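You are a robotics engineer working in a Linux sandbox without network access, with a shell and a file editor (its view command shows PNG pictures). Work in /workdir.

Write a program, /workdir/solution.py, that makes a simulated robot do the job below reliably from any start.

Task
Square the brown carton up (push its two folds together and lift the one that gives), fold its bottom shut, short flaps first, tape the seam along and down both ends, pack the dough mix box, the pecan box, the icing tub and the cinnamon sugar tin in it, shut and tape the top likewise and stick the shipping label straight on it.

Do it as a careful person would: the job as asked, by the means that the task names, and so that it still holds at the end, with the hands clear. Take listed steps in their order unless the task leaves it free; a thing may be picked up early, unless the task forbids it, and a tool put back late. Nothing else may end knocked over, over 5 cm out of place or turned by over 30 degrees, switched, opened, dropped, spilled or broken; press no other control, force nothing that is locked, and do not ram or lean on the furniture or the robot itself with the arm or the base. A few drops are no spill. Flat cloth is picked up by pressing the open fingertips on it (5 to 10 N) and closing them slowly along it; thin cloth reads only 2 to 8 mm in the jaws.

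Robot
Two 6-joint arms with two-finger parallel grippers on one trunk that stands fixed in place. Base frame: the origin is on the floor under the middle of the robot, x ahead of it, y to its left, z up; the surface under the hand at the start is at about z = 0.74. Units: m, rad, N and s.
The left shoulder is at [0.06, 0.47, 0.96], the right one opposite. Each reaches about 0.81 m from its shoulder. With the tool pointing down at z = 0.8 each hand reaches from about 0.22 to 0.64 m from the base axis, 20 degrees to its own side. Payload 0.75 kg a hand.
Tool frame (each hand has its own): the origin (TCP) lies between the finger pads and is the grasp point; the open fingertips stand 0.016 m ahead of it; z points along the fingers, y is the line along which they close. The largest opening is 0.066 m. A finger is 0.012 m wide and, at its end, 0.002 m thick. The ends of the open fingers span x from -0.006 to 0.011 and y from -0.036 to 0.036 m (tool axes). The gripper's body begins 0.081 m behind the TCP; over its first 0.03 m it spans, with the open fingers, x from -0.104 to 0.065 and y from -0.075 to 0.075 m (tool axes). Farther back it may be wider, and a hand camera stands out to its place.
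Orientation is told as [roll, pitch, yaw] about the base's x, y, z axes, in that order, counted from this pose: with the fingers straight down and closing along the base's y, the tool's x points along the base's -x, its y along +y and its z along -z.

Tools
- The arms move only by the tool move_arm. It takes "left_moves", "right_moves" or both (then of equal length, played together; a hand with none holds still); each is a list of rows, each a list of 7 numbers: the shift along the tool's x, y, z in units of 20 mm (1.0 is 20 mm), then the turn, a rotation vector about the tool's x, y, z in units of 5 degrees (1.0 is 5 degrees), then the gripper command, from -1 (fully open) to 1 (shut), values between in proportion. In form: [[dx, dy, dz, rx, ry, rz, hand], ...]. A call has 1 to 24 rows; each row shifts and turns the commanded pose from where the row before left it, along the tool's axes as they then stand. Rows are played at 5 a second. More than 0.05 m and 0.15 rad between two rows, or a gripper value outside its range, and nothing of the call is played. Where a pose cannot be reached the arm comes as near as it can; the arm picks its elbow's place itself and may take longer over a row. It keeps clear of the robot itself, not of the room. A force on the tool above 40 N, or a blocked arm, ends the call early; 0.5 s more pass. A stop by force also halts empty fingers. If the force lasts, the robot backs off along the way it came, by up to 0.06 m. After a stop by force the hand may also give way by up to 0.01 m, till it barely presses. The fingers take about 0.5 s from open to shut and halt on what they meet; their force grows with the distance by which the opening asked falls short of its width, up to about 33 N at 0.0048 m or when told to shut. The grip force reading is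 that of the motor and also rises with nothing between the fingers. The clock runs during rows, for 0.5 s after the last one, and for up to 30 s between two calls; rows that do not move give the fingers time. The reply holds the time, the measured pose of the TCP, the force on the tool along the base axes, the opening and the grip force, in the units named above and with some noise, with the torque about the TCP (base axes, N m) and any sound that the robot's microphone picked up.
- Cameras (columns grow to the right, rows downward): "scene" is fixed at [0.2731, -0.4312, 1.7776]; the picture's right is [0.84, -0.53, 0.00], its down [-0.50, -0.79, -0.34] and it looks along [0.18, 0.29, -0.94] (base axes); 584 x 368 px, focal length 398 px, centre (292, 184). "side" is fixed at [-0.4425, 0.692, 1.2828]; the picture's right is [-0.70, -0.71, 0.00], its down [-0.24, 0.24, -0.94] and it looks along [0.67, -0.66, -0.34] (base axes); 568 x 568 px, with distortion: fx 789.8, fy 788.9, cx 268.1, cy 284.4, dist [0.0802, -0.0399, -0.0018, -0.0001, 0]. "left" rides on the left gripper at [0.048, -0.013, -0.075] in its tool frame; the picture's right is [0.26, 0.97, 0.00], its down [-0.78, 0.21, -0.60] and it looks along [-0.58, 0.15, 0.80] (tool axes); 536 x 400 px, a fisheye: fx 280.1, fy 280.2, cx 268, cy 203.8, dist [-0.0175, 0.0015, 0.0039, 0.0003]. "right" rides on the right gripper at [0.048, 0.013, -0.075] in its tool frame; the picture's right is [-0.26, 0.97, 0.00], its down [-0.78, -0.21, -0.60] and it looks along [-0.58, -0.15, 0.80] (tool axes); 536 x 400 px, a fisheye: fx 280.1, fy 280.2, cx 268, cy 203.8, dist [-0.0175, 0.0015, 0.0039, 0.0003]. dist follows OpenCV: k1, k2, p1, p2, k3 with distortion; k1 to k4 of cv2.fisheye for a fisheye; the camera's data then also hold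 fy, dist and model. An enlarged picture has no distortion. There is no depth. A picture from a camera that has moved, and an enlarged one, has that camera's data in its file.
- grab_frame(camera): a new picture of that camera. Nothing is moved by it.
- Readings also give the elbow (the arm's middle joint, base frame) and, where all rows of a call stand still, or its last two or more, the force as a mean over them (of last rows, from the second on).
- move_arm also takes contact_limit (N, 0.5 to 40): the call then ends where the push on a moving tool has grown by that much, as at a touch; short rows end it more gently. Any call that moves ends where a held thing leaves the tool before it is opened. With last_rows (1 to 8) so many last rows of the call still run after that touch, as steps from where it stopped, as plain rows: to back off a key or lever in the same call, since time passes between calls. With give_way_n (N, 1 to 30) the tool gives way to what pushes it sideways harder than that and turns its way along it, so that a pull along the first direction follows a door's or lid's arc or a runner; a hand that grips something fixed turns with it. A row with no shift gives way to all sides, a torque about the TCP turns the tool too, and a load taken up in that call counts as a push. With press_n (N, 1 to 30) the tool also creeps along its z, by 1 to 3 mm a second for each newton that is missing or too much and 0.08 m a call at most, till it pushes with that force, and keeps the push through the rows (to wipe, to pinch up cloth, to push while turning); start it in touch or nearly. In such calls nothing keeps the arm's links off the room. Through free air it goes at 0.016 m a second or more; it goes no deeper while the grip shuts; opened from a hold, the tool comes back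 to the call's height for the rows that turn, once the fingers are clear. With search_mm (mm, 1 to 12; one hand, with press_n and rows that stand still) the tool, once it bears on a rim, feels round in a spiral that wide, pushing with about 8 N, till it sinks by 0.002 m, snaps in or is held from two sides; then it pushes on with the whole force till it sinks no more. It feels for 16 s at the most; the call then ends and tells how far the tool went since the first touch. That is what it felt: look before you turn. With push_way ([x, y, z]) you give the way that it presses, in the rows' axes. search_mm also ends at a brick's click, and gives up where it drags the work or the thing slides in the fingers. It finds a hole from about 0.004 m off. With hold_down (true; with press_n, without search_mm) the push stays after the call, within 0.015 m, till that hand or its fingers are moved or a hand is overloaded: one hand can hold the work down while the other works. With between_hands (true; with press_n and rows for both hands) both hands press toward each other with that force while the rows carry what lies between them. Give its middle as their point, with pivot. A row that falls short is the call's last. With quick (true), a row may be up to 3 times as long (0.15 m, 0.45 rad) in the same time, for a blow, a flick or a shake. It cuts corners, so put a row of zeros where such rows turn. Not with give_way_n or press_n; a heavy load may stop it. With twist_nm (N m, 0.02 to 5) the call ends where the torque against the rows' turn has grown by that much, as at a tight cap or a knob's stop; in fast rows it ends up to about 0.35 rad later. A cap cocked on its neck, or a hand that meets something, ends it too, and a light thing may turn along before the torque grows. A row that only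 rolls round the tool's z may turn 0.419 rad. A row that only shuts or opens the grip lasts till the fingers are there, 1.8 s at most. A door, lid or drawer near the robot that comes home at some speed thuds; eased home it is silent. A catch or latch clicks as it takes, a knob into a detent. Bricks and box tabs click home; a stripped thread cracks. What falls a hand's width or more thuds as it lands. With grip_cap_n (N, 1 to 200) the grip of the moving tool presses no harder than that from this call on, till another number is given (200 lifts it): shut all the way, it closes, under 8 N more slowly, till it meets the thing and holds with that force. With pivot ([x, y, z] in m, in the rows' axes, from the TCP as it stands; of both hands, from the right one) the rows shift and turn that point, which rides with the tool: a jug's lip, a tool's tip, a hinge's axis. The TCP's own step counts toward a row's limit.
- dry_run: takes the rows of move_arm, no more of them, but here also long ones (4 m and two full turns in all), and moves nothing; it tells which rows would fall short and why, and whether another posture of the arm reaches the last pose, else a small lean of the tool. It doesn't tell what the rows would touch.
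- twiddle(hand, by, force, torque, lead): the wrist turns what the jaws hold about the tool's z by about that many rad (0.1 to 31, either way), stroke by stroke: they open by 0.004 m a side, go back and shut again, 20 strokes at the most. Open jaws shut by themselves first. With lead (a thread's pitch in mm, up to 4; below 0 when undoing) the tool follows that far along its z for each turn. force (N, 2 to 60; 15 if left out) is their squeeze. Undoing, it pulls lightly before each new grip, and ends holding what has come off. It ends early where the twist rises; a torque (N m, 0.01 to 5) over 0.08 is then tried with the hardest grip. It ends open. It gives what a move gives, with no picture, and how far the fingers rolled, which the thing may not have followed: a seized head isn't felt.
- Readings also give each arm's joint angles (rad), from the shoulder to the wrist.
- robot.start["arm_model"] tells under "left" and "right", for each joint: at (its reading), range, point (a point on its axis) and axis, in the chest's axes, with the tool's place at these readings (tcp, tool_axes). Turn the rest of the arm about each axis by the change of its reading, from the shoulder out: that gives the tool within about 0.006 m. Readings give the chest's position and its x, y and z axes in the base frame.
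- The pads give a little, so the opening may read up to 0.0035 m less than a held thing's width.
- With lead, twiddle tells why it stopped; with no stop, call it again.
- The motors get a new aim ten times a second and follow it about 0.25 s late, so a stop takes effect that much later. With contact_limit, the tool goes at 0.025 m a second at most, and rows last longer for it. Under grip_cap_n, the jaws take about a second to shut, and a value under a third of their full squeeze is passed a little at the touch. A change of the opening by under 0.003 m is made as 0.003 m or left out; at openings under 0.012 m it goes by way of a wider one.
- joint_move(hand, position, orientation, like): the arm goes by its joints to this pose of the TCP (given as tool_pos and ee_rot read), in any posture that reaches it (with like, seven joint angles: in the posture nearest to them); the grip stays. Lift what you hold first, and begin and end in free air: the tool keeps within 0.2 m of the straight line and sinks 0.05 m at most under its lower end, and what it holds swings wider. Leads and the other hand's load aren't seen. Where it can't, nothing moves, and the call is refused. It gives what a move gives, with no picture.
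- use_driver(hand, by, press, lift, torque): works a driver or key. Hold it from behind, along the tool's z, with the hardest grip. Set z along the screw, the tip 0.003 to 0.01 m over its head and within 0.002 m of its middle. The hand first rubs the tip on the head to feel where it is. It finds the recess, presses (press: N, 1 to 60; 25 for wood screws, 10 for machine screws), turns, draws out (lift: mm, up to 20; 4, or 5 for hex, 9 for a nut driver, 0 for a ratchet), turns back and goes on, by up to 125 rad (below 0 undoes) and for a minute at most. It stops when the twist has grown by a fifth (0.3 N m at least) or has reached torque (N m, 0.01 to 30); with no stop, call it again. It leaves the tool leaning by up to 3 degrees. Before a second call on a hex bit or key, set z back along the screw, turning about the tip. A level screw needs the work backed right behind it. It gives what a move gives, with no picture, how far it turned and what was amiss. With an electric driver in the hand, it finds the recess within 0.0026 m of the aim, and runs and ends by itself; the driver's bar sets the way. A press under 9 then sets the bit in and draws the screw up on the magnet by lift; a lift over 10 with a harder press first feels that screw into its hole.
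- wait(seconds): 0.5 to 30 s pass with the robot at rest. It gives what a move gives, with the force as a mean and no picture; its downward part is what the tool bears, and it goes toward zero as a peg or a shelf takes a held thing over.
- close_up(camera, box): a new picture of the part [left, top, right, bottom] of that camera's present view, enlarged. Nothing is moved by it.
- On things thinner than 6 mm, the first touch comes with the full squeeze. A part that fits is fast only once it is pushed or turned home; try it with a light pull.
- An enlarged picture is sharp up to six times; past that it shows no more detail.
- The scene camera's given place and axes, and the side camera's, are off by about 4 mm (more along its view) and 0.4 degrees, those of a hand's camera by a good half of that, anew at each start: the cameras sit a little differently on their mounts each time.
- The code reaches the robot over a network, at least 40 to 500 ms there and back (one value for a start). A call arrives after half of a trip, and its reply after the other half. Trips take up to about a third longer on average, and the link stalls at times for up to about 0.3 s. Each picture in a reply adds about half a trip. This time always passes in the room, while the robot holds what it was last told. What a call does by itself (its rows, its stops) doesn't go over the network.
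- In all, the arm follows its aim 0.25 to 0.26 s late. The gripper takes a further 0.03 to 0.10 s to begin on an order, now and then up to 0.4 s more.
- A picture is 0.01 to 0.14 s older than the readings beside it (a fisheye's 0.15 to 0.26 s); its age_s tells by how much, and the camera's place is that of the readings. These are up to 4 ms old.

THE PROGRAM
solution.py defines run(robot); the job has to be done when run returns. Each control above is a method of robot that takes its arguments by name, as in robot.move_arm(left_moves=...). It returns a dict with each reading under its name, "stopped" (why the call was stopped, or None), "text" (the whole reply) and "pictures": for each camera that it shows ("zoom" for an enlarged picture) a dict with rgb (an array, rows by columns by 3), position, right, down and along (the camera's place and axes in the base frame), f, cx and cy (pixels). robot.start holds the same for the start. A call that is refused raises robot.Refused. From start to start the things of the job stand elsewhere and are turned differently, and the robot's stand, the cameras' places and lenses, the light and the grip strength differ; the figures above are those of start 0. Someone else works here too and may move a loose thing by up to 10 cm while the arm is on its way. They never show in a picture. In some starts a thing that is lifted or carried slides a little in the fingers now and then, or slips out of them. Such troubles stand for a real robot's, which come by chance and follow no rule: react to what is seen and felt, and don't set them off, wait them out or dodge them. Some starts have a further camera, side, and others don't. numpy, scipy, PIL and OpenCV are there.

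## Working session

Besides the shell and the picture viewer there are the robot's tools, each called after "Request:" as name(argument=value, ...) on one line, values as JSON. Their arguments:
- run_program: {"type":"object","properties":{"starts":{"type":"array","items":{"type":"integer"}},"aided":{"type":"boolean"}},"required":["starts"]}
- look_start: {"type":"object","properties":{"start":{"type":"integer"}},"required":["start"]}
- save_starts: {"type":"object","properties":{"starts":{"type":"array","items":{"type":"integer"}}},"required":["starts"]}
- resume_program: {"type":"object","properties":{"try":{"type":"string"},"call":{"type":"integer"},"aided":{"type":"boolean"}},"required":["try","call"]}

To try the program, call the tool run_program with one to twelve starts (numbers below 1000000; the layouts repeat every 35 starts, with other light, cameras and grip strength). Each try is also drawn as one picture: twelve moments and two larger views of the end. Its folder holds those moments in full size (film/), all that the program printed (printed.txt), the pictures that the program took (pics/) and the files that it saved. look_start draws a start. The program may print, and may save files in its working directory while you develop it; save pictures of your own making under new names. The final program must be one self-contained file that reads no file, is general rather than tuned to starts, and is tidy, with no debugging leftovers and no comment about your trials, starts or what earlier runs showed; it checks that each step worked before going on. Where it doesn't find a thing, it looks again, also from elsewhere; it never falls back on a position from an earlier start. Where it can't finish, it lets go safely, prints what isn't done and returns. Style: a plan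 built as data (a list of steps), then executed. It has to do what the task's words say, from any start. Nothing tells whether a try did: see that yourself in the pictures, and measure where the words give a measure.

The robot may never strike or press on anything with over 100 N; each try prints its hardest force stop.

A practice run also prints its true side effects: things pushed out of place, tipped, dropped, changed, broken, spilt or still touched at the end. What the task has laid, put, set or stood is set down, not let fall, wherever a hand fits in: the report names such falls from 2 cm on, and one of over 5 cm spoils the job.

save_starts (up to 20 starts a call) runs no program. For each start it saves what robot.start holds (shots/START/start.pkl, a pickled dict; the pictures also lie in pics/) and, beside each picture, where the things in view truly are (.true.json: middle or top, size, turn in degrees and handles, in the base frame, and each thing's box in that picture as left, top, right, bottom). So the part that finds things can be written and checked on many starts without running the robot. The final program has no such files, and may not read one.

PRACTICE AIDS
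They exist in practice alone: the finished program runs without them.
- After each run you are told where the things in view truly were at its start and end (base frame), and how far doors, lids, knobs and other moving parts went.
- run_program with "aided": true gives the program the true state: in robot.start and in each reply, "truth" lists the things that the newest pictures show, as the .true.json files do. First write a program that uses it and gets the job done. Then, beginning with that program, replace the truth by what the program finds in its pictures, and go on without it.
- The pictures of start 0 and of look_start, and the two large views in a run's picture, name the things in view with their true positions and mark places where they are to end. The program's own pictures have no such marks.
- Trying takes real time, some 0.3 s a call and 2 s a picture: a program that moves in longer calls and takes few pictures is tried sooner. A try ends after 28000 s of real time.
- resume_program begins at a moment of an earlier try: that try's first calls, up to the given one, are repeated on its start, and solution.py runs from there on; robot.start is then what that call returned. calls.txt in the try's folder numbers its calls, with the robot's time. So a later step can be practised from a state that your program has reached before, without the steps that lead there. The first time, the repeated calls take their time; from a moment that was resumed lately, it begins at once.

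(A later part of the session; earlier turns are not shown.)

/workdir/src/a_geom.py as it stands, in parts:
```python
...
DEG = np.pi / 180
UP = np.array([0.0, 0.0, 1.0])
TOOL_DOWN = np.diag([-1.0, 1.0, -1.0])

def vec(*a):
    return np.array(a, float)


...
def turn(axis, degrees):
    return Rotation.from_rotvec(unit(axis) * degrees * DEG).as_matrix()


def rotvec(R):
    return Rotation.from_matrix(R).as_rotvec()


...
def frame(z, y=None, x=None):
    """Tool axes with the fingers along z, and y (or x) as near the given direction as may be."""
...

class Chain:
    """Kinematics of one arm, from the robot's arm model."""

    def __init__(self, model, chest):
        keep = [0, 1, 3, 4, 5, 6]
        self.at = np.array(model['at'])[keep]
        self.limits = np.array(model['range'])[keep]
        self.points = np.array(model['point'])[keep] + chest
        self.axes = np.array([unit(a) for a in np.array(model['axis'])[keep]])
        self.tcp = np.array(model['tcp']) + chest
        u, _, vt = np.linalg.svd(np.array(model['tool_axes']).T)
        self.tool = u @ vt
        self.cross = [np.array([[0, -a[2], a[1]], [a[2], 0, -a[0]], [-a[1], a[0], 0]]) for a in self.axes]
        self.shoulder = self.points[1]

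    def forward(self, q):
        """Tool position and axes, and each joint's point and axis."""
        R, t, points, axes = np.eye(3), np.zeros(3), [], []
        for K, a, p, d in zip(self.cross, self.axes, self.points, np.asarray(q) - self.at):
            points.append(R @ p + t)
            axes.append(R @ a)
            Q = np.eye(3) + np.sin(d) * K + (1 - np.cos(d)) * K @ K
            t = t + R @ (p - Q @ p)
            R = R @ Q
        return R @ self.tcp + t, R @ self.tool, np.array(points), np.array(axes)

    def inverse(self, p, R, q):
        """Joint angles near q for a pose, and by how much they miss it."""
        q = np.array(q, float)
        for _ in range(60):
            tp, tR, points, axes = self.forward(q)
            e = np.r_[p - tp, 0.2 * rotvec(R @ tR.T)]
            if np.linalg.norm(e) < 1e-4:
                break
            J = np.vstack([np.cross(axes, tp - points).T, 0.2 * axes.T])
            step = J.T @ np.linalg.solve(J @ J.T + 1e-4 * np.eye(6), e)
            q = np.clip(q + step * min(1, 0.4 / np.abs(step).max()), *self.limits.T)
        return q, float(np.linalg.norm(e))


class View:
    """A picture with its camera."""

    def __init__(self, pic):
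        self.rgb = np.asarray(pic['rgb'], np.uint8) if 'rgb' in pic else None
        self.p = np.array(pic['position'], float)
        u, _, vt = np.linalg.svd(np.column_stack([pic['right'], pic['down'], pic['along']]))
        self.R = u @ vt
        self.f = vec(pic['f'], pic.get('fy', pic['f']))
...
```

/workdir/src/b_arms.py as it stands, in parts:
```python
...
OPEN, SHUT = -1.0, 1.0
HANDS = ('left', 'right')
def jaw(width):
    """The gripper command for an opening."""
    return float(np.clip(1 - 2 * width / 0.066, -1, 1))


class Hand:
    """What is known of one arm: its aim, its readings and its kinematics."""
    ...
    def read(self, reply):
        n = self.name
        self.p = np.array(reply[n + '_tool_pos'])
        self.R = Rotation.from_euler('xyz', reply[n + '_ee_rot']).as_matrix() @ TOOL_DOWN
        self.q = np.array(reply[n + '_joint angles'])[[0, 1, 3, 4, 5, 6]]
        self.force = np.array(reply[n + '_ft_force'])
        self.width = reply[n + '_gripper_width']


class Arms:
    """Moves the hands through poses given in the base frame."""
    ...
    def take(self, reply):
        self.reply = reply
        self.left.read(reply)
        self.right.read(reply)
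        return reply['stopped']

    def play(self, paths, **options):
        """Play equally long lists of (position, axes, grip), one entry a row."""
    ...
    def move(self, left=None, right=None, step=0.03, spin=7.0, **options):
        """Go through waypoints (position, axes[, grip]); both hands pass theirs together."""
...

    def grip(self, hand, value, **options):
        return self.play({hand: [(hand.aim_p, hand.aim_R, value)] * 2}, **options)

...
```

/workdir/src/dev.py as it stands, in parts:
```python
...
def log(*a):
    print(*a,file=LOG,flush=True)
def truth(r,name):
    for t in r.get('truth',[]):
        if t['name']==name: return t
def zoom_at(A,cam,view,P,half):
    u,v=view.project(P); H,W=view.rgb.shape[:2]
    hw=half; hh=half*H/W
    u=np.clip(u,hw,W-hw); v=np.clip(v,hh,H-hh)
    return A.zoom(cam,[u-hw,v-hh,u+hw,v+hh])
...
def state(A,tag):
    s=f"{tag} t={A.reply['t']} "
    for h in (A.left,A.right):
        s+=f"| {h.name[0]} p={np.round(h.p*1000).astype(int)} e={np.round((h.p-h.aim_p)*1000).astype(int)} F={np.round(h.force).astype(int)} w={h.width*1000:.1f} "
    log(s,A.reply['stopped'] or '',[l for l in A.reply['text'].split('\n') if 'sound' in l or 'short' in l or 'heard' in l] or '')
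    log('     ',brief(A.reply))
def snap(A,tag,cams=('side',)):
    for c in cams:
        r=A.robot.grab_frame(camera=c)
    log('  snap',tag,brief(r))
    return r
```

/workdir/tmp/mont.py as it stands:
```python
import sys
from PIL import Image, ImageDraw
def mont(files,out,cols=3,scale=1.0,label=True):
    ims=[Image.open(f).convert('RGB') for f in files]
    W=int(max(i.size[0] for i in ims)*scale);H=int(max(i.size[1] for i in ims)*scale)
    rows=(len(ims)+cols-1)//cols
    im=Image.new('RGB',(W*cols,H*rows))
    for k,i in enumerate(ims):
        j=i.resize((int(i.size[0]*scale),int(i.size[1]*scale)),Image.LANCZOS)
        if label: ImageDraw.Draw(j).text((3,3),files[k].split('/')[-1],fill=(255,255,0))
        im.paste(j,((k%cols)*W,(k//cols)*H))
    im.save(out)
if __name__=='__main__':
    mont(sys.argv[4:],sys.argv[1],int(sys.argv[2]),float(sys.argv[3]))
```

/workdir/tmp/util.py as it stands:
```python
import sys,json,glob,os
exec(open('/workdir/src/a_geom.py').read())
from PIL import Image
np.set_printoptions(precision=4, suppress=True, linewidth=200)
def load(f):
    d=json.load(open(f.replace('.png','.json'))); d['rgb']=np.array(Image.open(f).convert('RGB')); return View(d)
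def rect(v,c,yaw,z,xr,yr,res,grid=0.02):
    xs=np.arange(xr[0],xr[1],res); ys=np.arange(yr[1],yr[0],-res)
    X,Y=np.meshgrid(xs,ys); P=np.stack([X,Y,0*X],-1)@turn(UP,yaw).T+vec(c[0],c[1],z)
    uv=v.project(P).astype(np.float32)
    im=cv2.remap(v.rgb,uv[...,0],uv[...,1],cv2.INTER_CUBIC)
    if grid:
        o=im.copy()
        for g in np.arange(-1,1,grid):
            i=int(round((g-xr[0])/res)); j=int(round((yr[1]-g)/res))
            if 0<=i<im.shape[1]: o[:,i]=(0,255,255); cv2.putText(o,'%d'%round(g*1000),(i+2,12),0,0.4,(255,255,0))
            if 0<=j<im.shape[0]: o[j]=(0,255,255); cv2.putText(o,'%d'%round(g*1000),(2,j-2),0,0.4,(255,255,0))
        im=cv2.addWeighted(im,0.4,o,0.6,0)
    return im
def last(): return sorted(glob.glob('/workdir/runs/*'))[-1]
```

View /workdir/tmp/a.png

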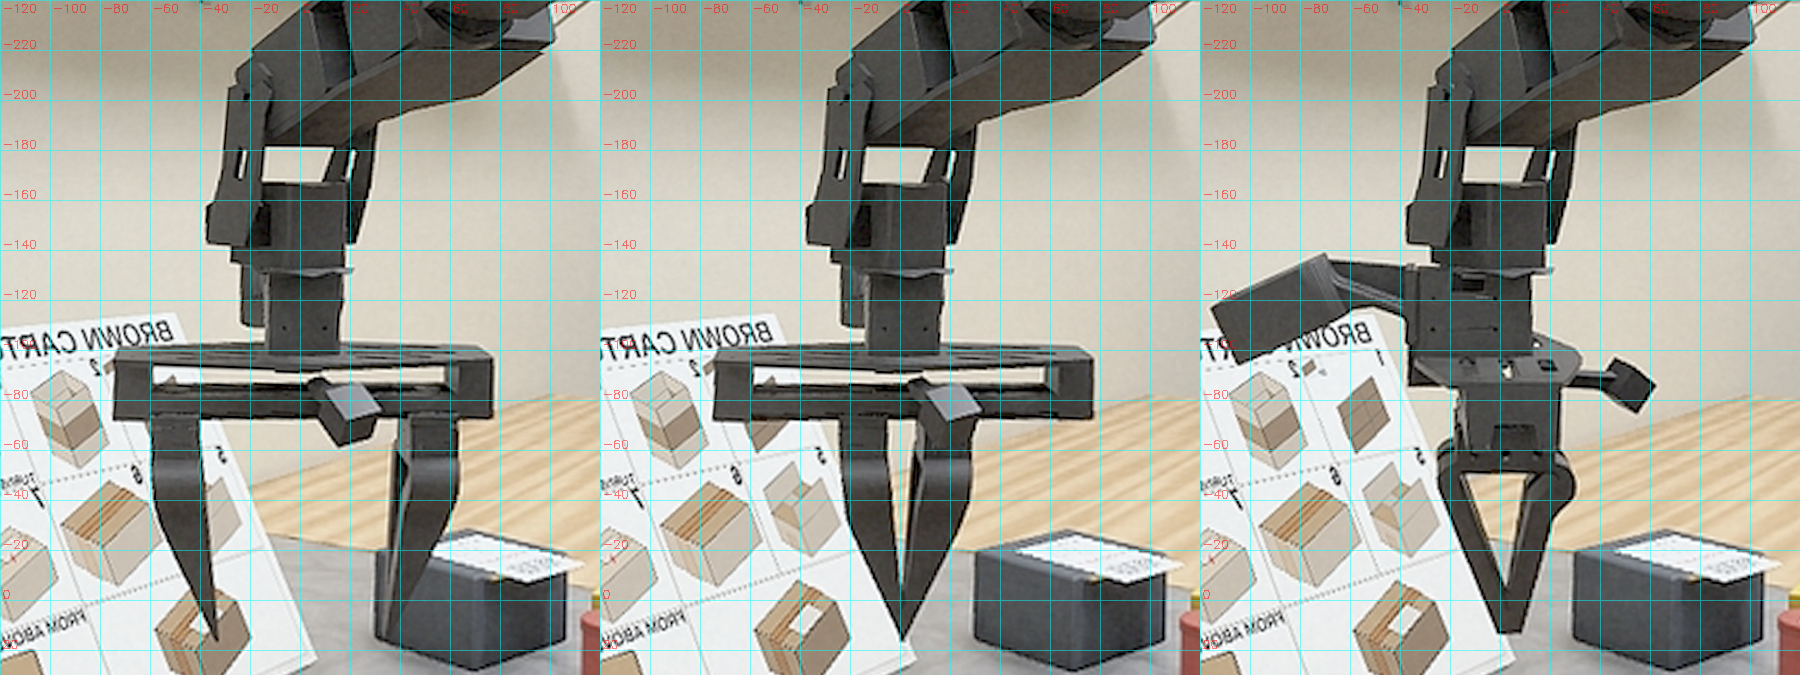

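```bash
cd /workdir
python3 - <<'E'
s=open('/workdir/src/a_geom.py').read()
a=s.index('class Chain:'); b=s.index('class View:')
new='''class Chain:
    """Closed-form kinematics of one arm, with its sizes taken from the robot's arm model."""

    def __init__(self, model, chest):
        at, limits = np.array(model['at'])[JOINTS], np.array(model['range'])[JOINTS]
        points, axes = np.array(model['point'])[JOINTS] + chest, np.array(model['axis'])[JOINTS]
        self.shoulder, elbow, wrist = points[1], points[2], points[4]
        self.upper = np.linalg.norm(elbow - self.shoulder)
        self.fore = np.linalg.norm(wrist - elbow)
        self.palm = np.linalg.norm(np.array(model['tcp']) + chest - wrist)
        self.crook = np.arccos((elbow - self.shoulder)[2] / self.upper) * np.sign(
            np.dot(elbow - self.shoulder, np.cross(axes[1], UP))) - at[1]
        self.sign = np.sign(vec(axes[0][2], 1, 1, np.dot(axes[3], wrist - elbow), 1,
                                np.dot(axes[5], model['tool_axes'][2])))
        self.low, self.high = limits.T

    def forward(self, q):
        """Tool position and axes, wrist and elbow for (an array of) joint angles."""
        a = np.asarray(q, float) * self.sign

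        def link(pitch):
            return np.stack([np.cos(a[..., 0]) * np.sin(pitch), np.sin(a[..., 0]) * np.sin(pitch), np.cos(pitch)], -1)

        elbow = self.shoulder + self.upper * link(a[..., 1] + self.crook)
        wrist = elbow + self.fore * link(a[..., 1] + a[..., 2])
        R = (Rotation.from_euler('ZY', np.stack([a[..., 0], a[..., 1] + a[..., 2]], -1))
             * Rotation.from_euler('ZYZ', a[..., 3:])).as_matrix()
        return wrist + self.palm * R[..., 2], R, wrist, elbow

    def inverse(self, p, R, flipped=False):
        """Joint angles for (arrays of) poses, and the room they leave to the ends of the reach and the joints."""
        p, R = np.asarray(p, float), np.asarray(R, float)
        w = p - self.palm * R[..., 2] - self.shoulder
        out, span = np.hypot(w[..., 0], w[..., 1]), np.linalg.norm(w, axis=-1)
        knee = np.arccos(np.clip((span ** 2 - self.upper ** 2 - self.fore ** 2) / (2 * self.upper * self.fore), -1, 1))
        lean = np.arctan2(out, w[..., 2]) - np.arctan2(self.fore * np.sin(knee), self.upper + self.fore * np.cos(knee))
        head = np.arctan2(w[..., 1], w[..., 0])
        M = np.swapaxes(Rotation.from_euler('ZY', np.stack([head, lean + knee], -1)).as_matrix(), -1, -2) @ R
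        s = -1.0 if flipped else 1.0
        q = self.sign * np.stack([head, lean - self.crook, knee + self.crook,
                                  np.arctan2(s * M[..., 1, 2], s * M[..., 0, 2]),
                                  s * np.arccos(np.clip(M[..., 2, 2], -1, 1)),
                                  np.arctan2(s * M[..., 2, 1], -s * M[..., 2, 0])], -1)
        room = np.minimum(q - self.low, self.high - q).min(-1)
        return q, np.minimum(room, 15 * (self.upper + self.fore - span))

    def nearest(self, p, R, near):
        """The joint angles for one pose that lie nearest to given ones."""
        return min((self.inverse(p, R, f) for f in (False, True)), key=lambda s: np.abs(s[0] - near).sum())


'''
s=s[:a]+new+s[b:]
s=s.replace("TOOL_DOWN = np","JOINTS = [0, 1, 3, 4, 5, 6]\nTOOL_DOWN = np")
open('/workdir/src/a_geom.py','w').write(s)
s=open('/workdir/src/b_arms.py').read()
s=s.replace("[[0, 1, 3, 4, 5, 6]]","[JOINTS]")
s=s.replace('''    def grip(self''','''    def swing(self, hand, *postures, pace=0.11):
        """Go through postures (joint angles) on straight lines in the joints' space."""
        q, path = hand.chain.nearest(hand.aim_p, hand.aim_R, hand.q)[0], []
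        for goal in postures:
            p, R, _, _ = hand.chain.forward(np.linspace(q, goal, 50))
            turned = Rotation.from_matrix(R[1:] @ np.swapaxes(R[:-1], 1, 2)).magnitude().max() * 49
            moved = np.linalg.norm(np.diff(p, axis=0), axis=1).max() * 49
            n = int(np.ceil(max(1, turned / pace, moved / (0.35 * pace), np.abs(goal - q).max() / (1.5 * pace))))
            p, R, _, _ = hand.chain.forward(np.linspace(q, goal, n + 1)[1:])
            path += [(a, b, hand.grip) for a, b in zip(p, R)]
            q = goal
        return self.play({hand: path})

    def grip(self''')
open('/workdir/src/b_arms.py','w').write(s)
E
python3 - <<'E'
exec(open('/workdir/tmp/util.py').read())
exec(open('/workdir/src/b_arms.py').read())
import pickle
for s in (0,4,19):
  st=pickle.load(open(f'/workdir/shots/{s}/start.pkl','rb'))
  for n in HANDS:
    h=Hand(n,st); c=h.chain
    p,R,_,_=c.forward(h.q); print(c.upper,c.fore,c.palm,c.crook,c.sign,(p-h.p)*1000,rotvec(R@h.R.T)/DEG,c.inverse(h.p,h.R)[0]-h.q)
st=pickle.load(open(f'/workdir/shots/4/start.pkl','rb')); c=Hand('right',st).chain
# hanging gun postures
for th in (0,30,45):
  for psi in (0,30,60,90):
    for phi in (-45,-10,30):
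        # gun frame
        zg=-turn(UP,psi)@vec(1,0,0); xg=turn(zg,-phi)@(-UP); G=frame(zg,x=xg)
        T=frame(-np.cos(th*DEG)*G[:,2]+np.sin(th*DEG)*G[:,0],x=-G[:,0])
        p=vec(0.4,-0.15,0.87)+G@vec(-0.187,0.034,0)
        print(th,psi,phi,[(np.round(q/DEG).astype(int).tolist(),round(float(r),2)) for q,r in (c.inverse(p,T,f) for f in (0,1))])
E
```

```text
0.3058604583793074 0.30004288026880427 0.19972428495303218 0.1958950316989252 [-1.  1.  1. -1.  1. -1.] [0.3078 0.2596 0.4418] [-0.0386 -0.0208  0.0571] [ 0.0009  0.0007  0.0002 -0.0001 -0.0002 -0.0001]
0.30590290943369597 0.299962497655957 0.19972375922758914 0.19588822137662137 [1. 1. 1. 1. 1. 1.] [-0.3148 -0.0132  0.7492] [0.0664 0.0147 0.05  ] [ 0.      0.0013  0.0007 -0.001  -0.0015  0.0009]
0.30583150589826424 0.30002516561115333 0.19972566184644375 0.1959853512860592 [-1.  1.  1. -1.  1. -1.] [-0.0387  0.122   0.2152] [ 0.0704  0.0467 -0.0565] [-0.0002 -0.0004  0.0012  0.001  -0.0019  0.0007]
0.3058865966334582 0.3000334314705612 0.19973429850679136 0.19584664047800832 [1. 1. 1. 1. 1. 1.] [ 0.2941 -0.3432  0.2733] [ 0.0707  0.1158 -0.0736] [ 0.0019  0.0003  0.0004 -0.0024 -0.0009  0.0009]
0.30584311337677683 0.2999824994895536 0.19971827657978625 0.1958927223904545 [-1.  1.  1. -1.  1. -1.] [-0.738  -0.1794 -0.0777] [ 0.0824 -0.0014 -0.1279] [-0.0021 -0.0001 -0.0002  0.0008 -0.001   0.0002]
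0.3058943281592517 0.2999266243600258 0.1997190526714965 0.19599270118277254 [1. 1. 1. 1. 1. 1.] [-0.4461  0.0592  0.1419] [-0.0551  0.0465  0.0199] [-0.0009 -0.0003  0.001  -0.0002 -0.0018 -0.0006]
0 0 -45 [([72, 30, 94, -100, 75, -100], 0.7), ([72, 30, 94, 80, -75, 80], 0.52)]
0 0 -10 [([66, 10, 118, -105, 72, -60], 0.95), ([66, 10, 118, 75, -72, 120], 0.58)]
0 0 30 [([55, 1, 143, -120, 70, 0], 0.61), ([55, 1, 143, 60, -70, 180], -0.08)]
0 30 -45 [([70, 13, 123, -130, 58, -77], 0.78), ([70, 13, 123, 50, -58, 103], 0.83)]
0 30 -10 [([53, -1, 133, -148, 47, -33], 0.47), ([53, -1, 133, 32, -47, 147], 0.49)]
0 30 30 [([26, 3, 140, 176, 54, 33], -0.01), ([26, 3, 140, -4, -54, -147], 0.48)]
0 60 -45 [([54, 0, 141, 172, 51, -40], 0.05), ([54, 0, 141, -8, -51, 140], 0.61)]
0 60 -10 [([31, 0, 132, 141, 49, 18], 0.6), ([31, 0, 132, -39, -49, -162], 0.23)]
0 60 30 [([14, 17, 118, 124, 61, 65], 0.88), ([14, 17, 118, -56, -61, -115], 0.77)]
0 90 -45 [([27, 2, 138, 112, 73, -9], 0.69), ([27, 2, 138, -68, -73, 171], 0.07)]
0 90 -10 [([19, 12, 115, 102, 75, 41], 0.9), ([19, 12, 115, -78, -75, -139], 0.53)]
0 90 30 [([15, 35, 86, 98, 78, 88], 0.61), ([15, 35, 86, -82, -78, -92], 0.48)]
30 0 -45 [([71, 38, 64, -69, 89, -127], 0.55), ([71, 38, 64, 111, -89, 53], 0.28)]
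30 0 -10 [([64, 6, 102, -65, 64, -95], 1.09), ([64, 6, 102, 115, -64, 85], 0.72)]
30 0 30 [([41, -17, 140, -102, 23, -32], 0.67), ([41, -17, 140, 78, -23, 148], 0.47)]
30 30 -45 [([75, 15, 102, -80, 61, -118], 0.96), ([75, 15, 102, 100, -61, 62], 0.76)]
30 30 -10 [([54, -6, 117, -66, 28, -113], 1.07), ([54, -6, 117, 114, -28, 67], 1.06)]
30 30 30 [([17, -4, 127, 98, 26, 101], 0.89), ([17, -4, 127, -82, -26, -79], 0.89)]
30 60 -45 [([69, -6, 130, -107, 31, -107], 0.84), ([69, -6, 130, 73, -31, 73], 0.84)]
30 60 -10 [([37, -8, 119, 58, 18, 103], 1.04), ([37, -8, 119, -122, -18, -77], 0.92)]
30 60 30 [([12, 16, 99, 75, 57, 108], 0.94), ([12, 16, 99, -105, -57, -72], 0.83)]
30 90 -45 [([42, -17, 141, 114, 26, 5], 0.65), ([42, -17, 141, -66, -26, -175], 0.0)]
30 90 -10 [([24, 2, 107, 67, 55, 75], 1.18), ([24, 2, 107, -113, -55, -105], 0.87)]
30 90 30 [([16, 40, 60, 65, 86, 115], 0.53), ([16, 40, 60, -115, -86, -65], 0.33)]
45 0 -45 [([69, 49, 39, -60, 104, -139], 0.26), ([69, 49, 39, 120, -104, 41], 0.02)]
45 0 -10 [([60, 8, 91, -46, 69, -111], 1.0), ([60, 8, 91, 134, -69, 69], 0.63)]
45 0 30 [([33, -18, 133, -20, 14, -118], 0.79), ([33, -18, 133, 160, -14, 62], 0.26)]
45 30 -45 [([75, 20, 88, -63, 73, -133], 0.73), ([75, 20, 88, 117, -73, 47], 0.56)]
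45 30 -10 [([53, -3, 105, -35, 42, -143], 0.56), ([53, -3, 105, 145, -42, 37], 0.52)]
45 30 30 [([15, -1, 116, 59, 38, 137], 0.66), ([15, -1, 116, -121, -38, -43], 0.95)]
45 60 -45 [([74, -2, 119, -74, 43, -136], 0.68), ([74, -2, 119, 106, -43, 44], 1.03)]
45 60 -10 [([40, -5, 108, 13, 33, 148], 0.48), ([40, -5, 108, -167, -33, -32], 0.15)]
45 60 30 [([13, 20, 86, 55, 67, 126], 0.86), ([13, 20, 86, -125, -67, -54], 0.66)]
45 90 -45 [([54, -20, 137, 18, 3, 106], 0.72), ([54, -20, 137, -162, -3, -74], 0.23)]
45 90 -10 [([29, 2, 99, 43, 54, 97], 1.19), ([29, 2, 99, -137, -54, -83], 0.66)]
45 90 30 [([19, 48, 38, 52, 99, 128], 0.24), ([19, 48, 38, -128, -99, -52], 0.11)]
```

```bash
cd /workdir; cat > src/exp5.py <<'E'
def run(robot):
    A=Arms(robot); L,R=A.left,A.right
    A.move(left=(vec(0.3,0.5,1.0),TOOL_DOWN))
    A.swing(R,R.chain.inverse(vec(0.38,-0.48,0.95),TOOL_DOWN)[0])
    r=robot.grab_frame(camera='right'); g=truth(r,'red tape gun')
    c=np.array(g['centre']); G=turn(UP,g['yaw']); th=30
    T=frame(-np.cos(th*DEG)*G[:,2]+np.sin(th*DEG)*G[:,0],x=-G[:,0])
    p=c+G@vec(-0.042,-0.017,0.0)
    roller=c+G@vec(0.142,-0.051,0)
    A.move(right=(p-T[:,2]*0.08,T,jaw(0.045))); state(A,'above')
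    A.move(right=(p,T),step=0.01); state(A,'at')
    A.move(right=(R.aim_p+p-R.p,T),step=0.01); state(A,'at')
    snap(A,'at',('right','side'))
    A.grip(R,SHUT);A.grip(R,SHUT); state(A,'shut')
    hp=G.T@(R.p-roller); hR=G.T@R.R
    A.move(right=(p+UP*0.15,T),step=0.01); state(A,'lifted')
    snap(A,'lifted',('right','side'))
    A.take(robot.wait(seconds=3)); state(A,'waited')
    def hang(P,psi,phi):
        zg=-turn(UP,psi)@vec(1,0,0); G=frame(zg,x=turn(zg,-phi)@(-UP))
        return P+G@hp,G@hR
    P0=vec(0.435,-0.27,0.754+0.012)
    A.move(right=(p+UP*0.25,T),step=0.02)
    q=R.chain.inverse(*hang(P0+UP*0.1,0,-15))[0]; log(q/DEG)
    A.swing(R,q); state(A,'hang')
    snap(A,'hang',('right','side'))
    for dz in (0.02,0.0,-0.005,-0.01):
        A.move(right=hang(P0+UP*dz,0,-15),step=0.01); state(A,'dz%g'%dz)
        snap(A,'dz',('right','side'))
    for dy in (0.04,0.08,0.12):
        A.move(right=hang(P0+UP*-0.01+vec(0,dy,0),0,-15),step=0.008); state(A,'dy%g'%dy)
        r=snap(A,'dy',('right','side'))
    A.move(right=hang(P0+UP*0.05+vec(0,dy,0),0,-15),step=0.008); state(A,'up')
    r=snap(A,'up',('right','side'))
    log([t['name'] for t in r['truth']])
E
cat src/a_geom.py src/b_arms.py src/dev.py src/exp5.py > solution.py
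```

```text
(no output)
```

Request:
run_program(starts=[4], aided=true)

```text
start 4: the program ran to its end; ended at 56 s after 43 calls; force stops 0; side effects: tape gun is still touched; picture: runs/009_start4/film.png
truly, at the start (base frame, m): brown carton middle [0.435, -0.012, 0.742], turned -91.0 degrees; dough mix box middle [0.462, 0.276, 0.779], turned -95.0 degrees; brown carton inside top [0.385, -0.012, 0.828], turned -91.0 degrees; pecan box middle [0.358, 0.195, 0.771], turned -95.0 degrees; icing tub middle [0.376, 0.313, 0.774], turned -98.0 degrees; cinnamon sugar tin middle [0.446, 0.162, 0.78], turned -98.0 degrees; shipping label middle [0.577, 0.268, 0.815], turned -74.0 degrees; brown carton back bottom flap middle [0.334, -0.181, 0.752], turned to 0.0 degrees (shut 90.0, open 0.0); brown carton front bottom flap middle [0.336, -0.011, 0.742], turned to 0.0 degrees (shut 90.0, open 0.0); brown carton left bottom flap middle [0.34, 0.024, 0.749], turned to 0.0 degrees (shut 90.0, open 0.0); brown carton back wall middle [0.433, -0.182, 0.752], turned to 178.0 degrees (shut 90.0, open 0.0); brown carton right bottom flap middle [0.338, -0.216, 0.745], turned to -0.0 degrees (shut 90.0, open 0.0); brown carton left wall middle [0.435, 0.023, 0.749], turned to 2.0 degrees (shut 90.0, open 0.0); brown carton right wall middle [0.433, -0.218, 0.745], turned to 2.0 degrees (shut 90.0, open 0.0); brown carton back top flap middle [0.532, -0.183, 0.752], turned to 0.0 degrees (shut 90.0, open 0.0); brown carton front top flap middle [0.534, -0.014, 0.742], turned to 0.0 degrees (shut 90.0, open 0.0)
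truly, at the end (base frame, m): brown carton middle [0.435, -0.012, 0.742], turned -91.0 degrees; dough mix box middle [0.462, 0.276, 0.779], turned -95.0 degrees; brown carton inside top [0.385, -0.012, 0.828], turned -91.0 degrees; pecan box middle [0.358, 0.195, 0.771], turned -95.0 degrees; icing tub middle [0.376, 0.313, 0.774], turned -98.0 degrees; cinnamon sugar tin middle [0.446, 0.162, 0.78], turned -98.0 degrees; shipping label middle [0.577, 0.268, 0.815], turned -74.0 degrees; red tape gun middle [0.425, -0.158, 0.944], turned -99.0 degrees; brown carton back wall middle [0.433, -0.182, 0.752], turned to 178.0 degrees (shut 90.0, open 0.0); brown carton right wall middle [0.433, -0.218, 0.745], turned to 2.0 degrees (shut 90.0, open 0.0); brown carton back bottom flap middle [0.334, -0.181, 0.752], turned to 0.0 degrees (shut 90.0, open 0.0); brown carton back top flap middle [0.532, -0.183, 0.751], turned to 0.2 degrees (shut 90.0, open 0.0); brown carton right bottom flap middle [0.338, -0.216, 0.745], turned to 0.0 degrees (shut 90.0, open 0.0); brown carton right top flap middle [0.528, -0.218, 0.745], turned to 0.1 degrees (shut 90.0, open 0.0); brown carton left wall middle [0.435, 0.023, 0.749], turned to 2.0 degrees (shut 90.0, open 0.0); brown carton front bottom flap middle [0.336, -0.011, 0.742], turned to -0.0 degrees (shut 90.0, open 0.0)
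truly, parts that move: brown carton back bottom flap turns from 90 (shut) to 0 (open) degrees: 0 at the start, 0 to 0 on the way, 0 at the end; brown carton front bottom flap turns from 90 (shut) to 0 (open) degrees: 0 at the start, 0 to 0 on the way, -0 at the end; brown carton left bottom flap turns from 90 (shut) to 0 (open) degrees: 0 at the start, 0 to 0 on the way, 0 at the end; brown carton back wall turns from 90 (shut) to 0 (open) degrees: 178 at the start, 178 to 178 on the way, 178 at the end; brown carton right bottom flap turns from 90 (shut) to 0 (open) degrees: -0 at the start, -0 to -0 on the way, 0 at the end; brown carton left wall turns from 90 (shut) to 0 (open) degrees: 2 at the start, 2 to 2 on the way, 2 at the end; brown carton right wall turns from 90 (shut) to 0 (open) degrees: 2 at the start, 2 to 2 on the way, 2 at the end; brown carton back top flap turns from 90 (shut) to 0 (open) degrees: 0 at the start, 0 to 0.4 on the way, 0.2 at the end
```

```bash
cd /workdir; d=$(ls -d runs/* | tail -1); cat $d/log.txt | sed 's/| l p=[^|]*//' | grep -v snap | sed 's/ Kw=.*//'; python3 tmp/mont.py tmp/a.png 4 0.7 $(ls $d/pics/*side.png | tail -11)
```

```text
above t=8.0 | r p=[ 405 -445  842] e=[0 3 3] F=[2 0 3] w=45.0   
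      BOX[0.435, -0.012, 0.742] yaw-91.0 tilt0 GUN[0.487, -0.436, 0.769] yaw-3.0 tilt0 Kbf=0 Ktf=0
at t=10.4 | r p=[ 440 -446  768] e=[-4  4 -1] F=[-7  0  5] w=45.0   
      BOX[0.435, -0.012, 0.742] yaw-91.0 tilt0 GUN[0.487, -0.436, 0.769] yaw-3.0 tilt0 Kbf=0 Ktf=0
at t=11.4 | r p=[ 445 -451  769] e=[-3  4  0] F=[-8  1  4] w=45.0   
      BOX[0.435, -0.012, 0.742] yaw-91.0 tilt0 GUN[0.487, -0.436, 0.769] yaw-3.0 tilt0 Kbf=0 Ktf=0
shut t=15.1 | r p=[ 446 -451  770] e=[-2  4  0] F=[-4  1  5] w=22.2   
      BOX[0.435, -0.012, 0.742] yaw-91.0 tilt0 GUN[0.487, -0.435, 0.769] yaw-3.0 tilt0 Kbf=0 Ktf=0
lifted t=17.1 | r p=[ 441 -452  792] e=[  -4   -1 -127] F=[10  1 -9] w=21.7   ["right hand out of reach, approached as far as the arm can: row 4 (row 4: the arm can't take that pose from this posture; short by 0.006 m and 0.0 rad)"]
      BOX[0.435, -0.012, 0.742] yaw-91.0 tilt0 GUN[0.487, -0.435, 0.791] yaw-5.0 tilt6 Kbf=0 Ktf=0
waited t=21.9 | r p=[ 441 -451  792] e=[  -3   -1 -127] F=[ 8  1 -7] w=21.7   
      BOX[0.435, -0.012, 0.742] yaw-91.0 tilt0 GUN[0.487, -0.435, 0.791] yaw-5.0 tilt6 Kbf=0 Ktf=0
[ 50.4926  -3.6393 116.6187 -70.6477  53.9819 -98.7757]
hang t=32.2 | r p=[ 441 -258  947] e=[   7   -3 -104] F=[-1 -4 10] w=24.5   
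      BOX[0.435, -0.013, 0.746] yaw-91.0 tilt2 GUN[0.434, -0.267, 0.898] yaw69.0 tilt91 Kbf=0 Ktf=0.3
dz0.02 t=35.9 | r p=[ 453 -250  898] e=[0 0 0] F=[ 1 -1 -1] w=32.0  stopped in row 8 (right hand): the arm was blocked; the commanded pose is now the measured one 
      BOX[0.435, -0.012, 0.742] yaw-91.0 tilt0 GUN[0.446, -0.241, 0.857] yaw79.0 tilt85 Kbf=0 Ktf=0.2
dz0 t=39.0 | r p=[ 434 -257  943] e=[-1 -1 -8] F=[ 1  0 -8] w=24.5   
      BOX[0.435, -0.013, 0.746] yaw-91.0 tilt2 GUN[0.427, -0.273, 0.906] yaw-96.0 tilt90 Kbf=0 Ktf=0.2
dz-0.005 t=41.0 | r p=[ 434 -256  944] e=[ 0  0 -2] F=[ 1  2 -1] w=23.8   
      BOX[0.435, -0.013, 0.746] yaw-91.0 tilt2 GUN[0.427, -0.274, 0.908] yaw-93.0 tilt90 Kbf=0 Ktf=0.2
dz-0.01 t=43.0 | r p=[ 435 -255  945] e=[1 1 4] F=[1 2 4] w=23.2   
      BOX[0.435, -0.013, 0.746] yaw-91.0 tilt2 GUN[0.428, -0.274, 0.908] yaw-89.0 tilt91 Kbf=0 Ktf=0.2
dy0.04 t=45.7 | r p=[ 435 -219  944] e=[ 1 -3  3] F=[-5 -9  7] w=21.7   
      BOX[0.435, -0.013, 0.746] yaw-91.0 tilt2 GUN[0.43, -0.243, 0.912] yaw-89.0 tilt90 Kbf=0 Ktf=0.2
dy0.08 t=48.5 | r p=[ 437 -180  945] e=[ 2 -4  4] F=[-3 -9  7] w=21.7   
      BOX[0.435, -0.013, 0.746] yaw-91.0 tilt2 GUN[0.431, -0.204, 0.913] yaw-89.0 tilt90 Kbf=0 Ktf=0.2
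dy0.12 t=51.3 | r p=[ 439 -141  946] e=[ 4 -5  5] F=[ -4 -10  10] w=21.7   
      BOX[0.435, -0.013, 0.746] yaw-91.0 tilt2 GUN[0.433, -0.165, 0.914] yaw-89.0 tilt90 Kbf=0 Ktf=0.2
up t=54.8 | r p=[ 432 -134  974] e=[ -2   1 -27] F=[  2   1 -12] w=21.7   
      BOX[0.435, -0.012, 0.742] yaw-91.0 tilt0 GUN[0.425, -0.158, 0.943] yaw-99.0 tilt88 Kbf=0 Ktf=0.2
['brown carton', 'dough mix box', 'brown carton inside', 'pecan box', 'icing tub', 'cinnamon sugar tin', 'shipping label', 'red tape gun', 'brown carton back wall', 'brown carton right wall', 'brown carton back bottom flap', 'brown carton back top flap', 'brown carton right bottom flap', 'brown carton right top flap', 'brown carton left wall', 'brown carton front bottom flap']
```

View /workdir/tmp/a.png

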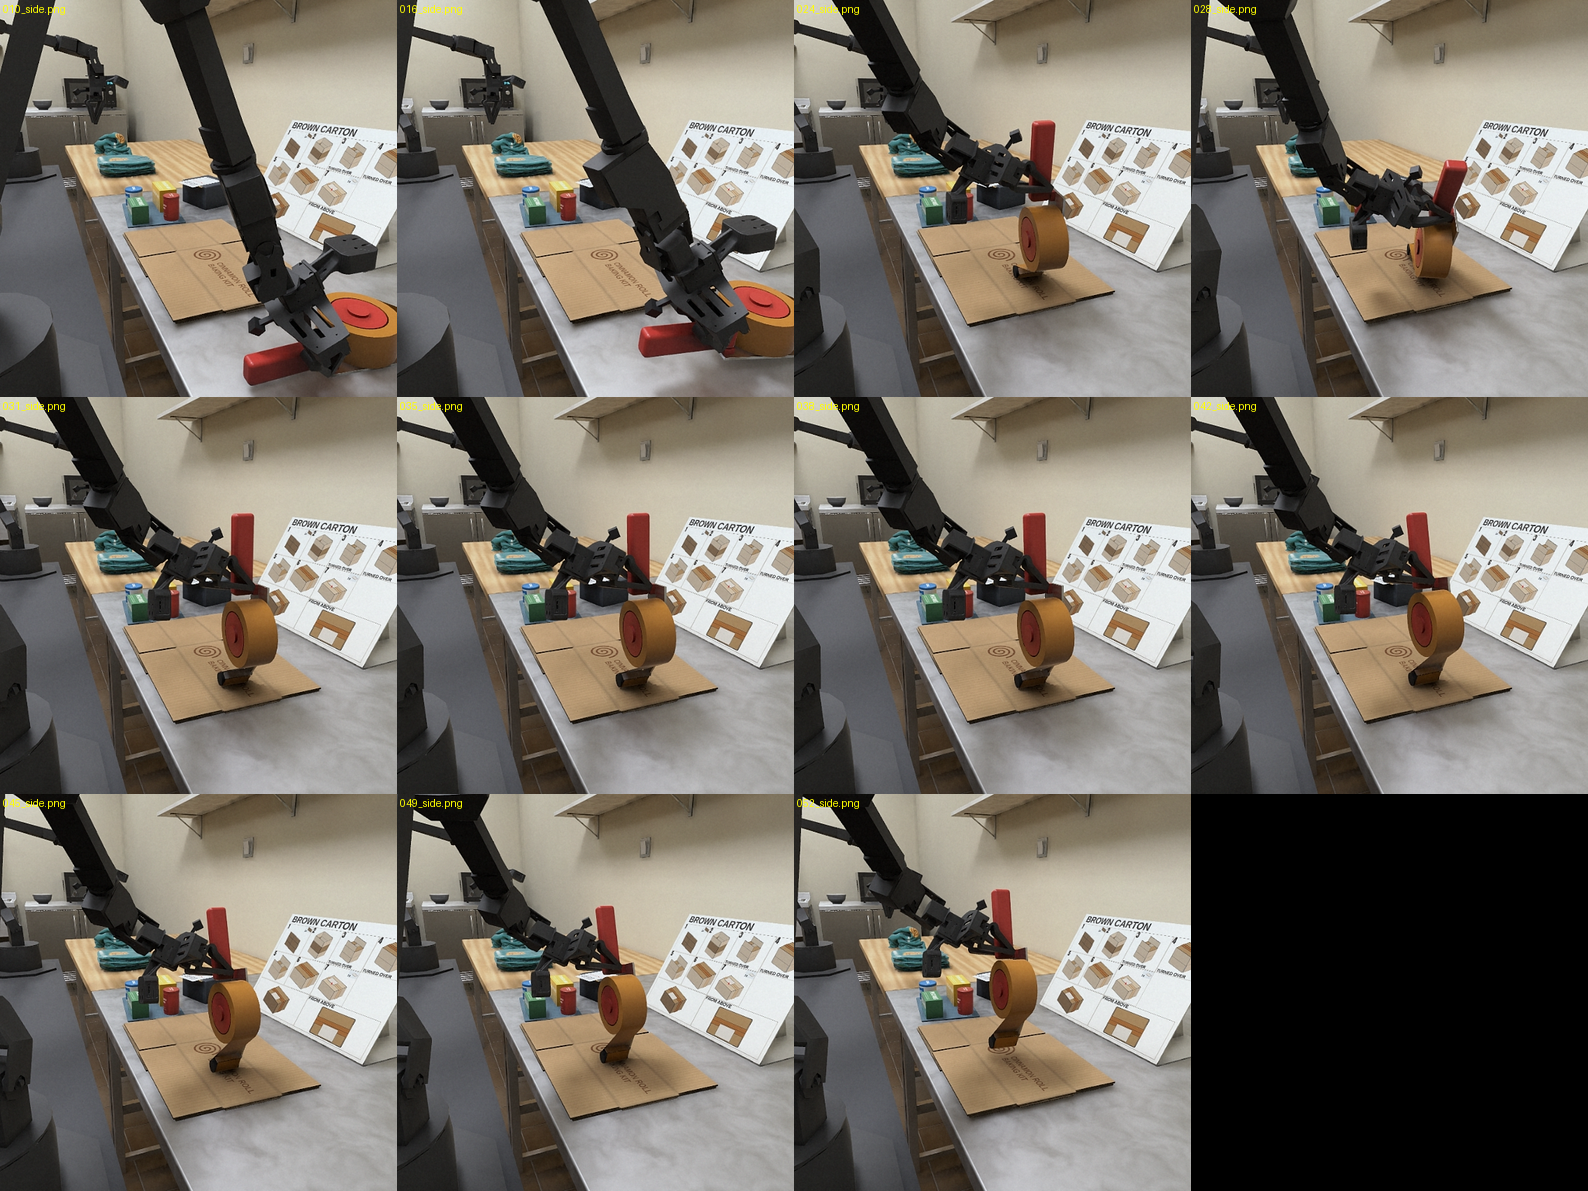

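```bash
cd /workdir; d=$(ls -d runs/* | tail -1); python3 tmp/mont.py tmp/a.png 3 0.9 $(ls $d/pics/*right.png | sed -n '3p;4p;7p;9p;12p;13p')
```

```text
(no output)
```

View /workdir/tmp/a.png

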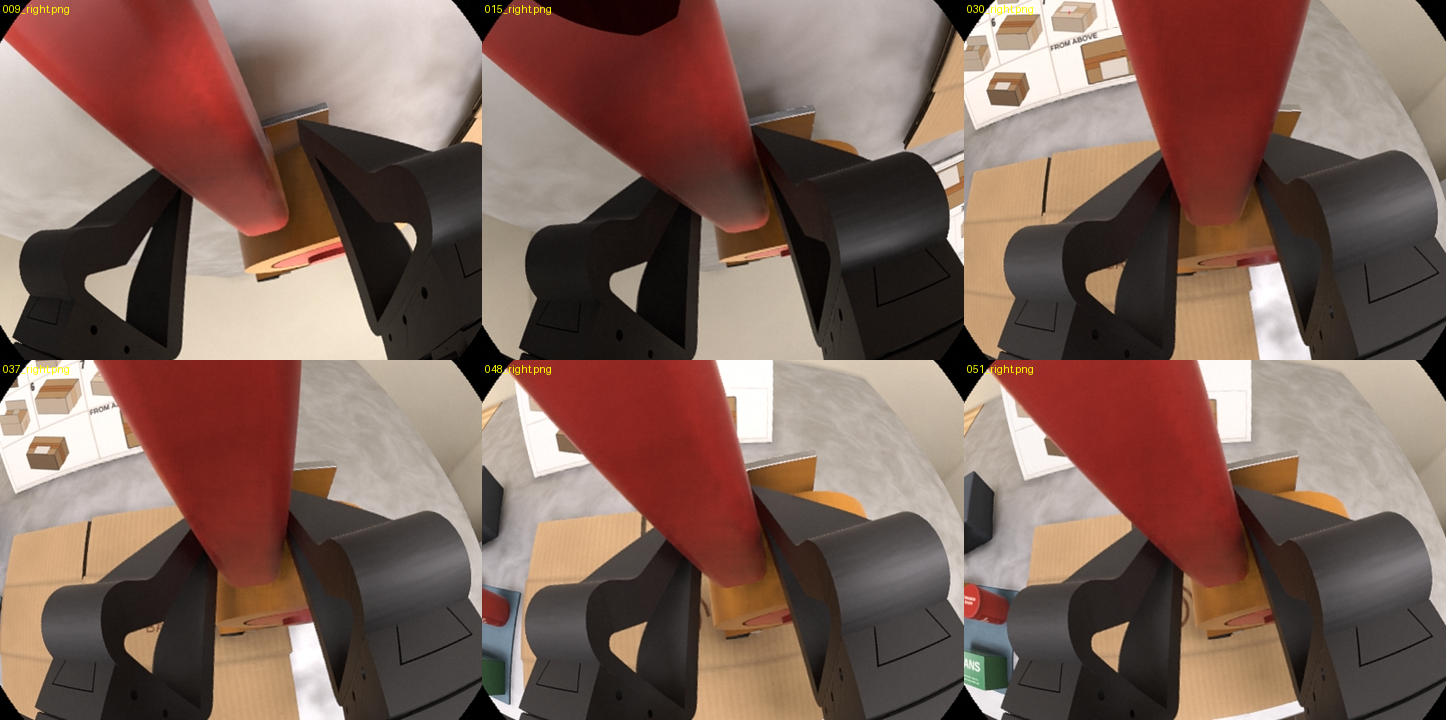

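```bash
cd /workdir
python3 - <<'E'
s=open('/workdir/src/b_arms.py').read()
s=s.replace("""        return reply['stopped']
""","""        return reply['stopped'] or ('out of reach' if 'out of reach' in reply['text'] else None)
""")
open('/workdir/src/b_arms.py','w').write(s)
E
cat > src/exp5.py <<'E'
def run(robot):
    A=Arms(robot); L,R=A.left,A.right
    A.move(left=(vec(0.3,0.5,1.0),TOOL_DOWN))
    A.swing(R,R.chain.inverse(vec(0.38,-0.48,0.95),TOOL_DOWN)[0])
    r=robot.grab_frame(camera='right'); g=truth(r,'red tape gun')
    c=np.array(g['centre']); G=turn(UP,g['yaw']); th=15
    T=frame(-np.cos(th*DEG)*G[:,2]+np.sin(th*DEG)*G[:,0],x=-G[:,0])
    p=c+G@vec(-0.040,-0.017,0.0)
    roller=c+G@vec(0.142,-0.051,0)
    A.move(right=(p-T[:,2]*0.08,T,jaw(0.045)))
    A.move(right=(p,T),step=0.01)
    A.move(right=(R.aim_p+p-R.p,T),step=0.01); state(A,'at')
    A.grip(R,SHUT);A.grip(R,SHUT); state(A,'shut')
    hp=G.T@(R.p-roller); hR=G.T@R.R
    A.move(right=(p+UP*0.25,T),step=0.01); state(A,'lifted')
    A.take(robot.wait(seconds=3)); state(A,'waited')
    def hang(P,psi,phi):
        zg=-turn(UP,psi)@vec(1,0,0); G=frame(zg,x=turn(zg,-phi)@(-UP))
        return P+G@hp,G@hR
    P0=vec(0.435,-0.25,0.754+0.012)
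    q=R.chain.inverse(*hang(P0+UP*0.1,0,-40))[0]; log(q/DEG)
    A.swing(R,q); state(A,'hang')
    v=View(robot.start['pictures']['side'])
    for k,phi in enumerate((-55,-35,-10,15,30)):
        P=P0+vec(0.0,0.03*k,0)
        A.move(right=hang(P+UP*0.04,0,phi)); state(A,'above%d'%phi)
        A.move(right=hang(P+UP*-0.012,0,phi),step=0.008); state(A,'down')
        zoom_at(A,'side',v,P+UP*0.03,90)
        A.move(right=hang(P+UP*-0.012+vec(0,0.05,0),0,phi),step=0.008); state(A,'drag')
        A.move(right=hang(P+UP*0.04+vec(0,0.05,0),0,phi),step=0.008); state(A,'up')
        zoom_at(A,'side',v,P+UP*0.03+vec(0,0.03,0),90)
E
cat src/a_geom.py src/b_arms.py src/dev.py src/exp5.py > solution.py
```

```text
(no output)
```

Request:
run_program(starts=[4], aided=true)

```text
start 4: the program ran to its end; ended at 79 s after 43 calls; force stops 0; side effects: tape gun is still touched; picture: runs/010_start4/film.png
truly, at the start (base frame, m): brown carton middle [0.435, -0.012, 0.742], turned -91.0 degrees; dough mix box middle [0.462, 0.276, 0.779], turned -95.0 degrees; brown carton inside top [0.385, -0.012, 0.828], turned -91.0 degrees; pecan box middle [0.358, 0.195, 0.771], turned -95.0 degrees; icing tub middle [0.376, 0.313, 0.774], turned -98.0 degrees; cinnamon sugar tin middle [0.446, 0.162, 0.78], turned -98.0 degrees; shipping label middle [0.577, 0.268, 0.815], turned -74.0 degrees; brown carton back bottom flap middle [0.334, -0.181, 0.752], turned to 0.0 degrees (shut 90.0, open 0.0); brown carton front bottom flap middle [0.336, -0.011, 0.742], turned to 0.0 degrees (shut 90.0, open 0.0); brown carton left bottom flap middle [0.34, 0.024, 0.749], turned to 0.0 degrees (shut 90.0, open 0.0); brown carton back wall middle [0.433, -0.182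, 0.752], turned to 178.0 degrees (shut 90.0, open 0.0); brown carton right bottom flap middle [0.338, -0.216, 0.745], turned to -0.0 degrees (shut 90.0, open 0.0); brown carton left wall middle [0.435, 0.023, 0.749], turned to 2.0 degrees (shut 90.0, open 0.0); brown carton right wall middle [0.433, -0.218, 0.745], turned to 2.0 degrees (shut 90.0, open 0.0); brown carton back top flap middle [0.532, -0.183, 0.752], turned to 0.0 degrees (shut 90.0, open 0.0); brown carton front top flap middle [0.534, -0.014, 0.742], turned to 0.0 degrees (shut 90.0, open 0.0)
truly, at the end (base frame, m): brown carton middle [0.435, -0.012, 0.742], turned -91.0 degrees; dough mix box middle [0.462, 0.276, 0.779], turned -95.0 degrees; brown carton inside top [0.385, -0.012, 0.828], turned -91.0 degrees; pecan box middle [0.358, 0.195, 0.771], turned -95.0 degrees; icing tub middle [0.376, 0.313, 0.774], turned -98.0 degrees; cinnamon sugar tin middle [0.446, 0.162, 0.78], turned -98.0 degrees; shipping label middle [0.577, 0.268, 0.815], turned -74.0 degrees; red tape gun middle [0.428, -0.197, 0.888], turned 92.0 degrees; brown carton back wall middle [0.433, -0.182, 0.752], turned to 178.0 degrees (shut 90.0, open 0.0); brown carton right wall middle [0.433, -0.218, 0.745], turned to 2.0 degrees (shut 90.0, open 0.0); brown carton back bottom flap middle [0.334, -0.181, 0.752], turned to 0.0 degrees (shut 90.0, open 0.0); brown carton right bottom flap middle [0.338, -0.216, 0.745], turned to 0.0 degrees (shut 90.0, open 0.0); brown carton back top flap middle [0.532, -0.183, 0.752], turned to 0.0 degrees (shut 90.0, open 0.0); brown carton right top flap middle [0.528, -0.218, 0.745], turned to 0.0 degrees (shut 90.0, open 0.0); brown carton front bottom flap middle [0.336, -0.011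, 0.742], turned to 0.0 degrees (shut 90.0, open 0.0); brown carton front top flap middle [0.534, -0.013, 0.742], turned to 0.0 degrees (shut 90.0, open 0.0)
truly, parts that move: brown carton back bottom flap turns from 90 (shut) to 0 (open) degrees: 0 at the start, 0 to 0 on the way, 0 at the end; brown carton front bottom flap turns from 90 (shut) to 0 (open) degrees: 0 at the start, 0 to 0 on the way, 0 at the end; brown carton left bottom flap turns from 90 (shut) to 0 (open) degrees: 0 at the start, 0 to 0 on the way, 0 at the end; brown carton back wall turns from 90 (shut) to 0 (open) degrees: 178 at the start, 178 to 178 on the way, 178 at the end; brown carton right bottom flap turns from 90 (shut) to 0 (open) degrees: -0 at the start, -0 to -0 on the way, 0 at the end; brown carton left wall turns from 90 (shut) to 0 (open) degrees: 2 at the start, 2 to 2 on the way, 2 at the end; brown carton right wall turns from 90 (shut) to 0 (open) degrees: 2 at the start, 2 to 2 on the way, 2 at the end; brown carton back top flap turns from 90 (shut) to 0 (open) degrees: 0 at the start, 0 to 0 on the way, 0 at the end
```

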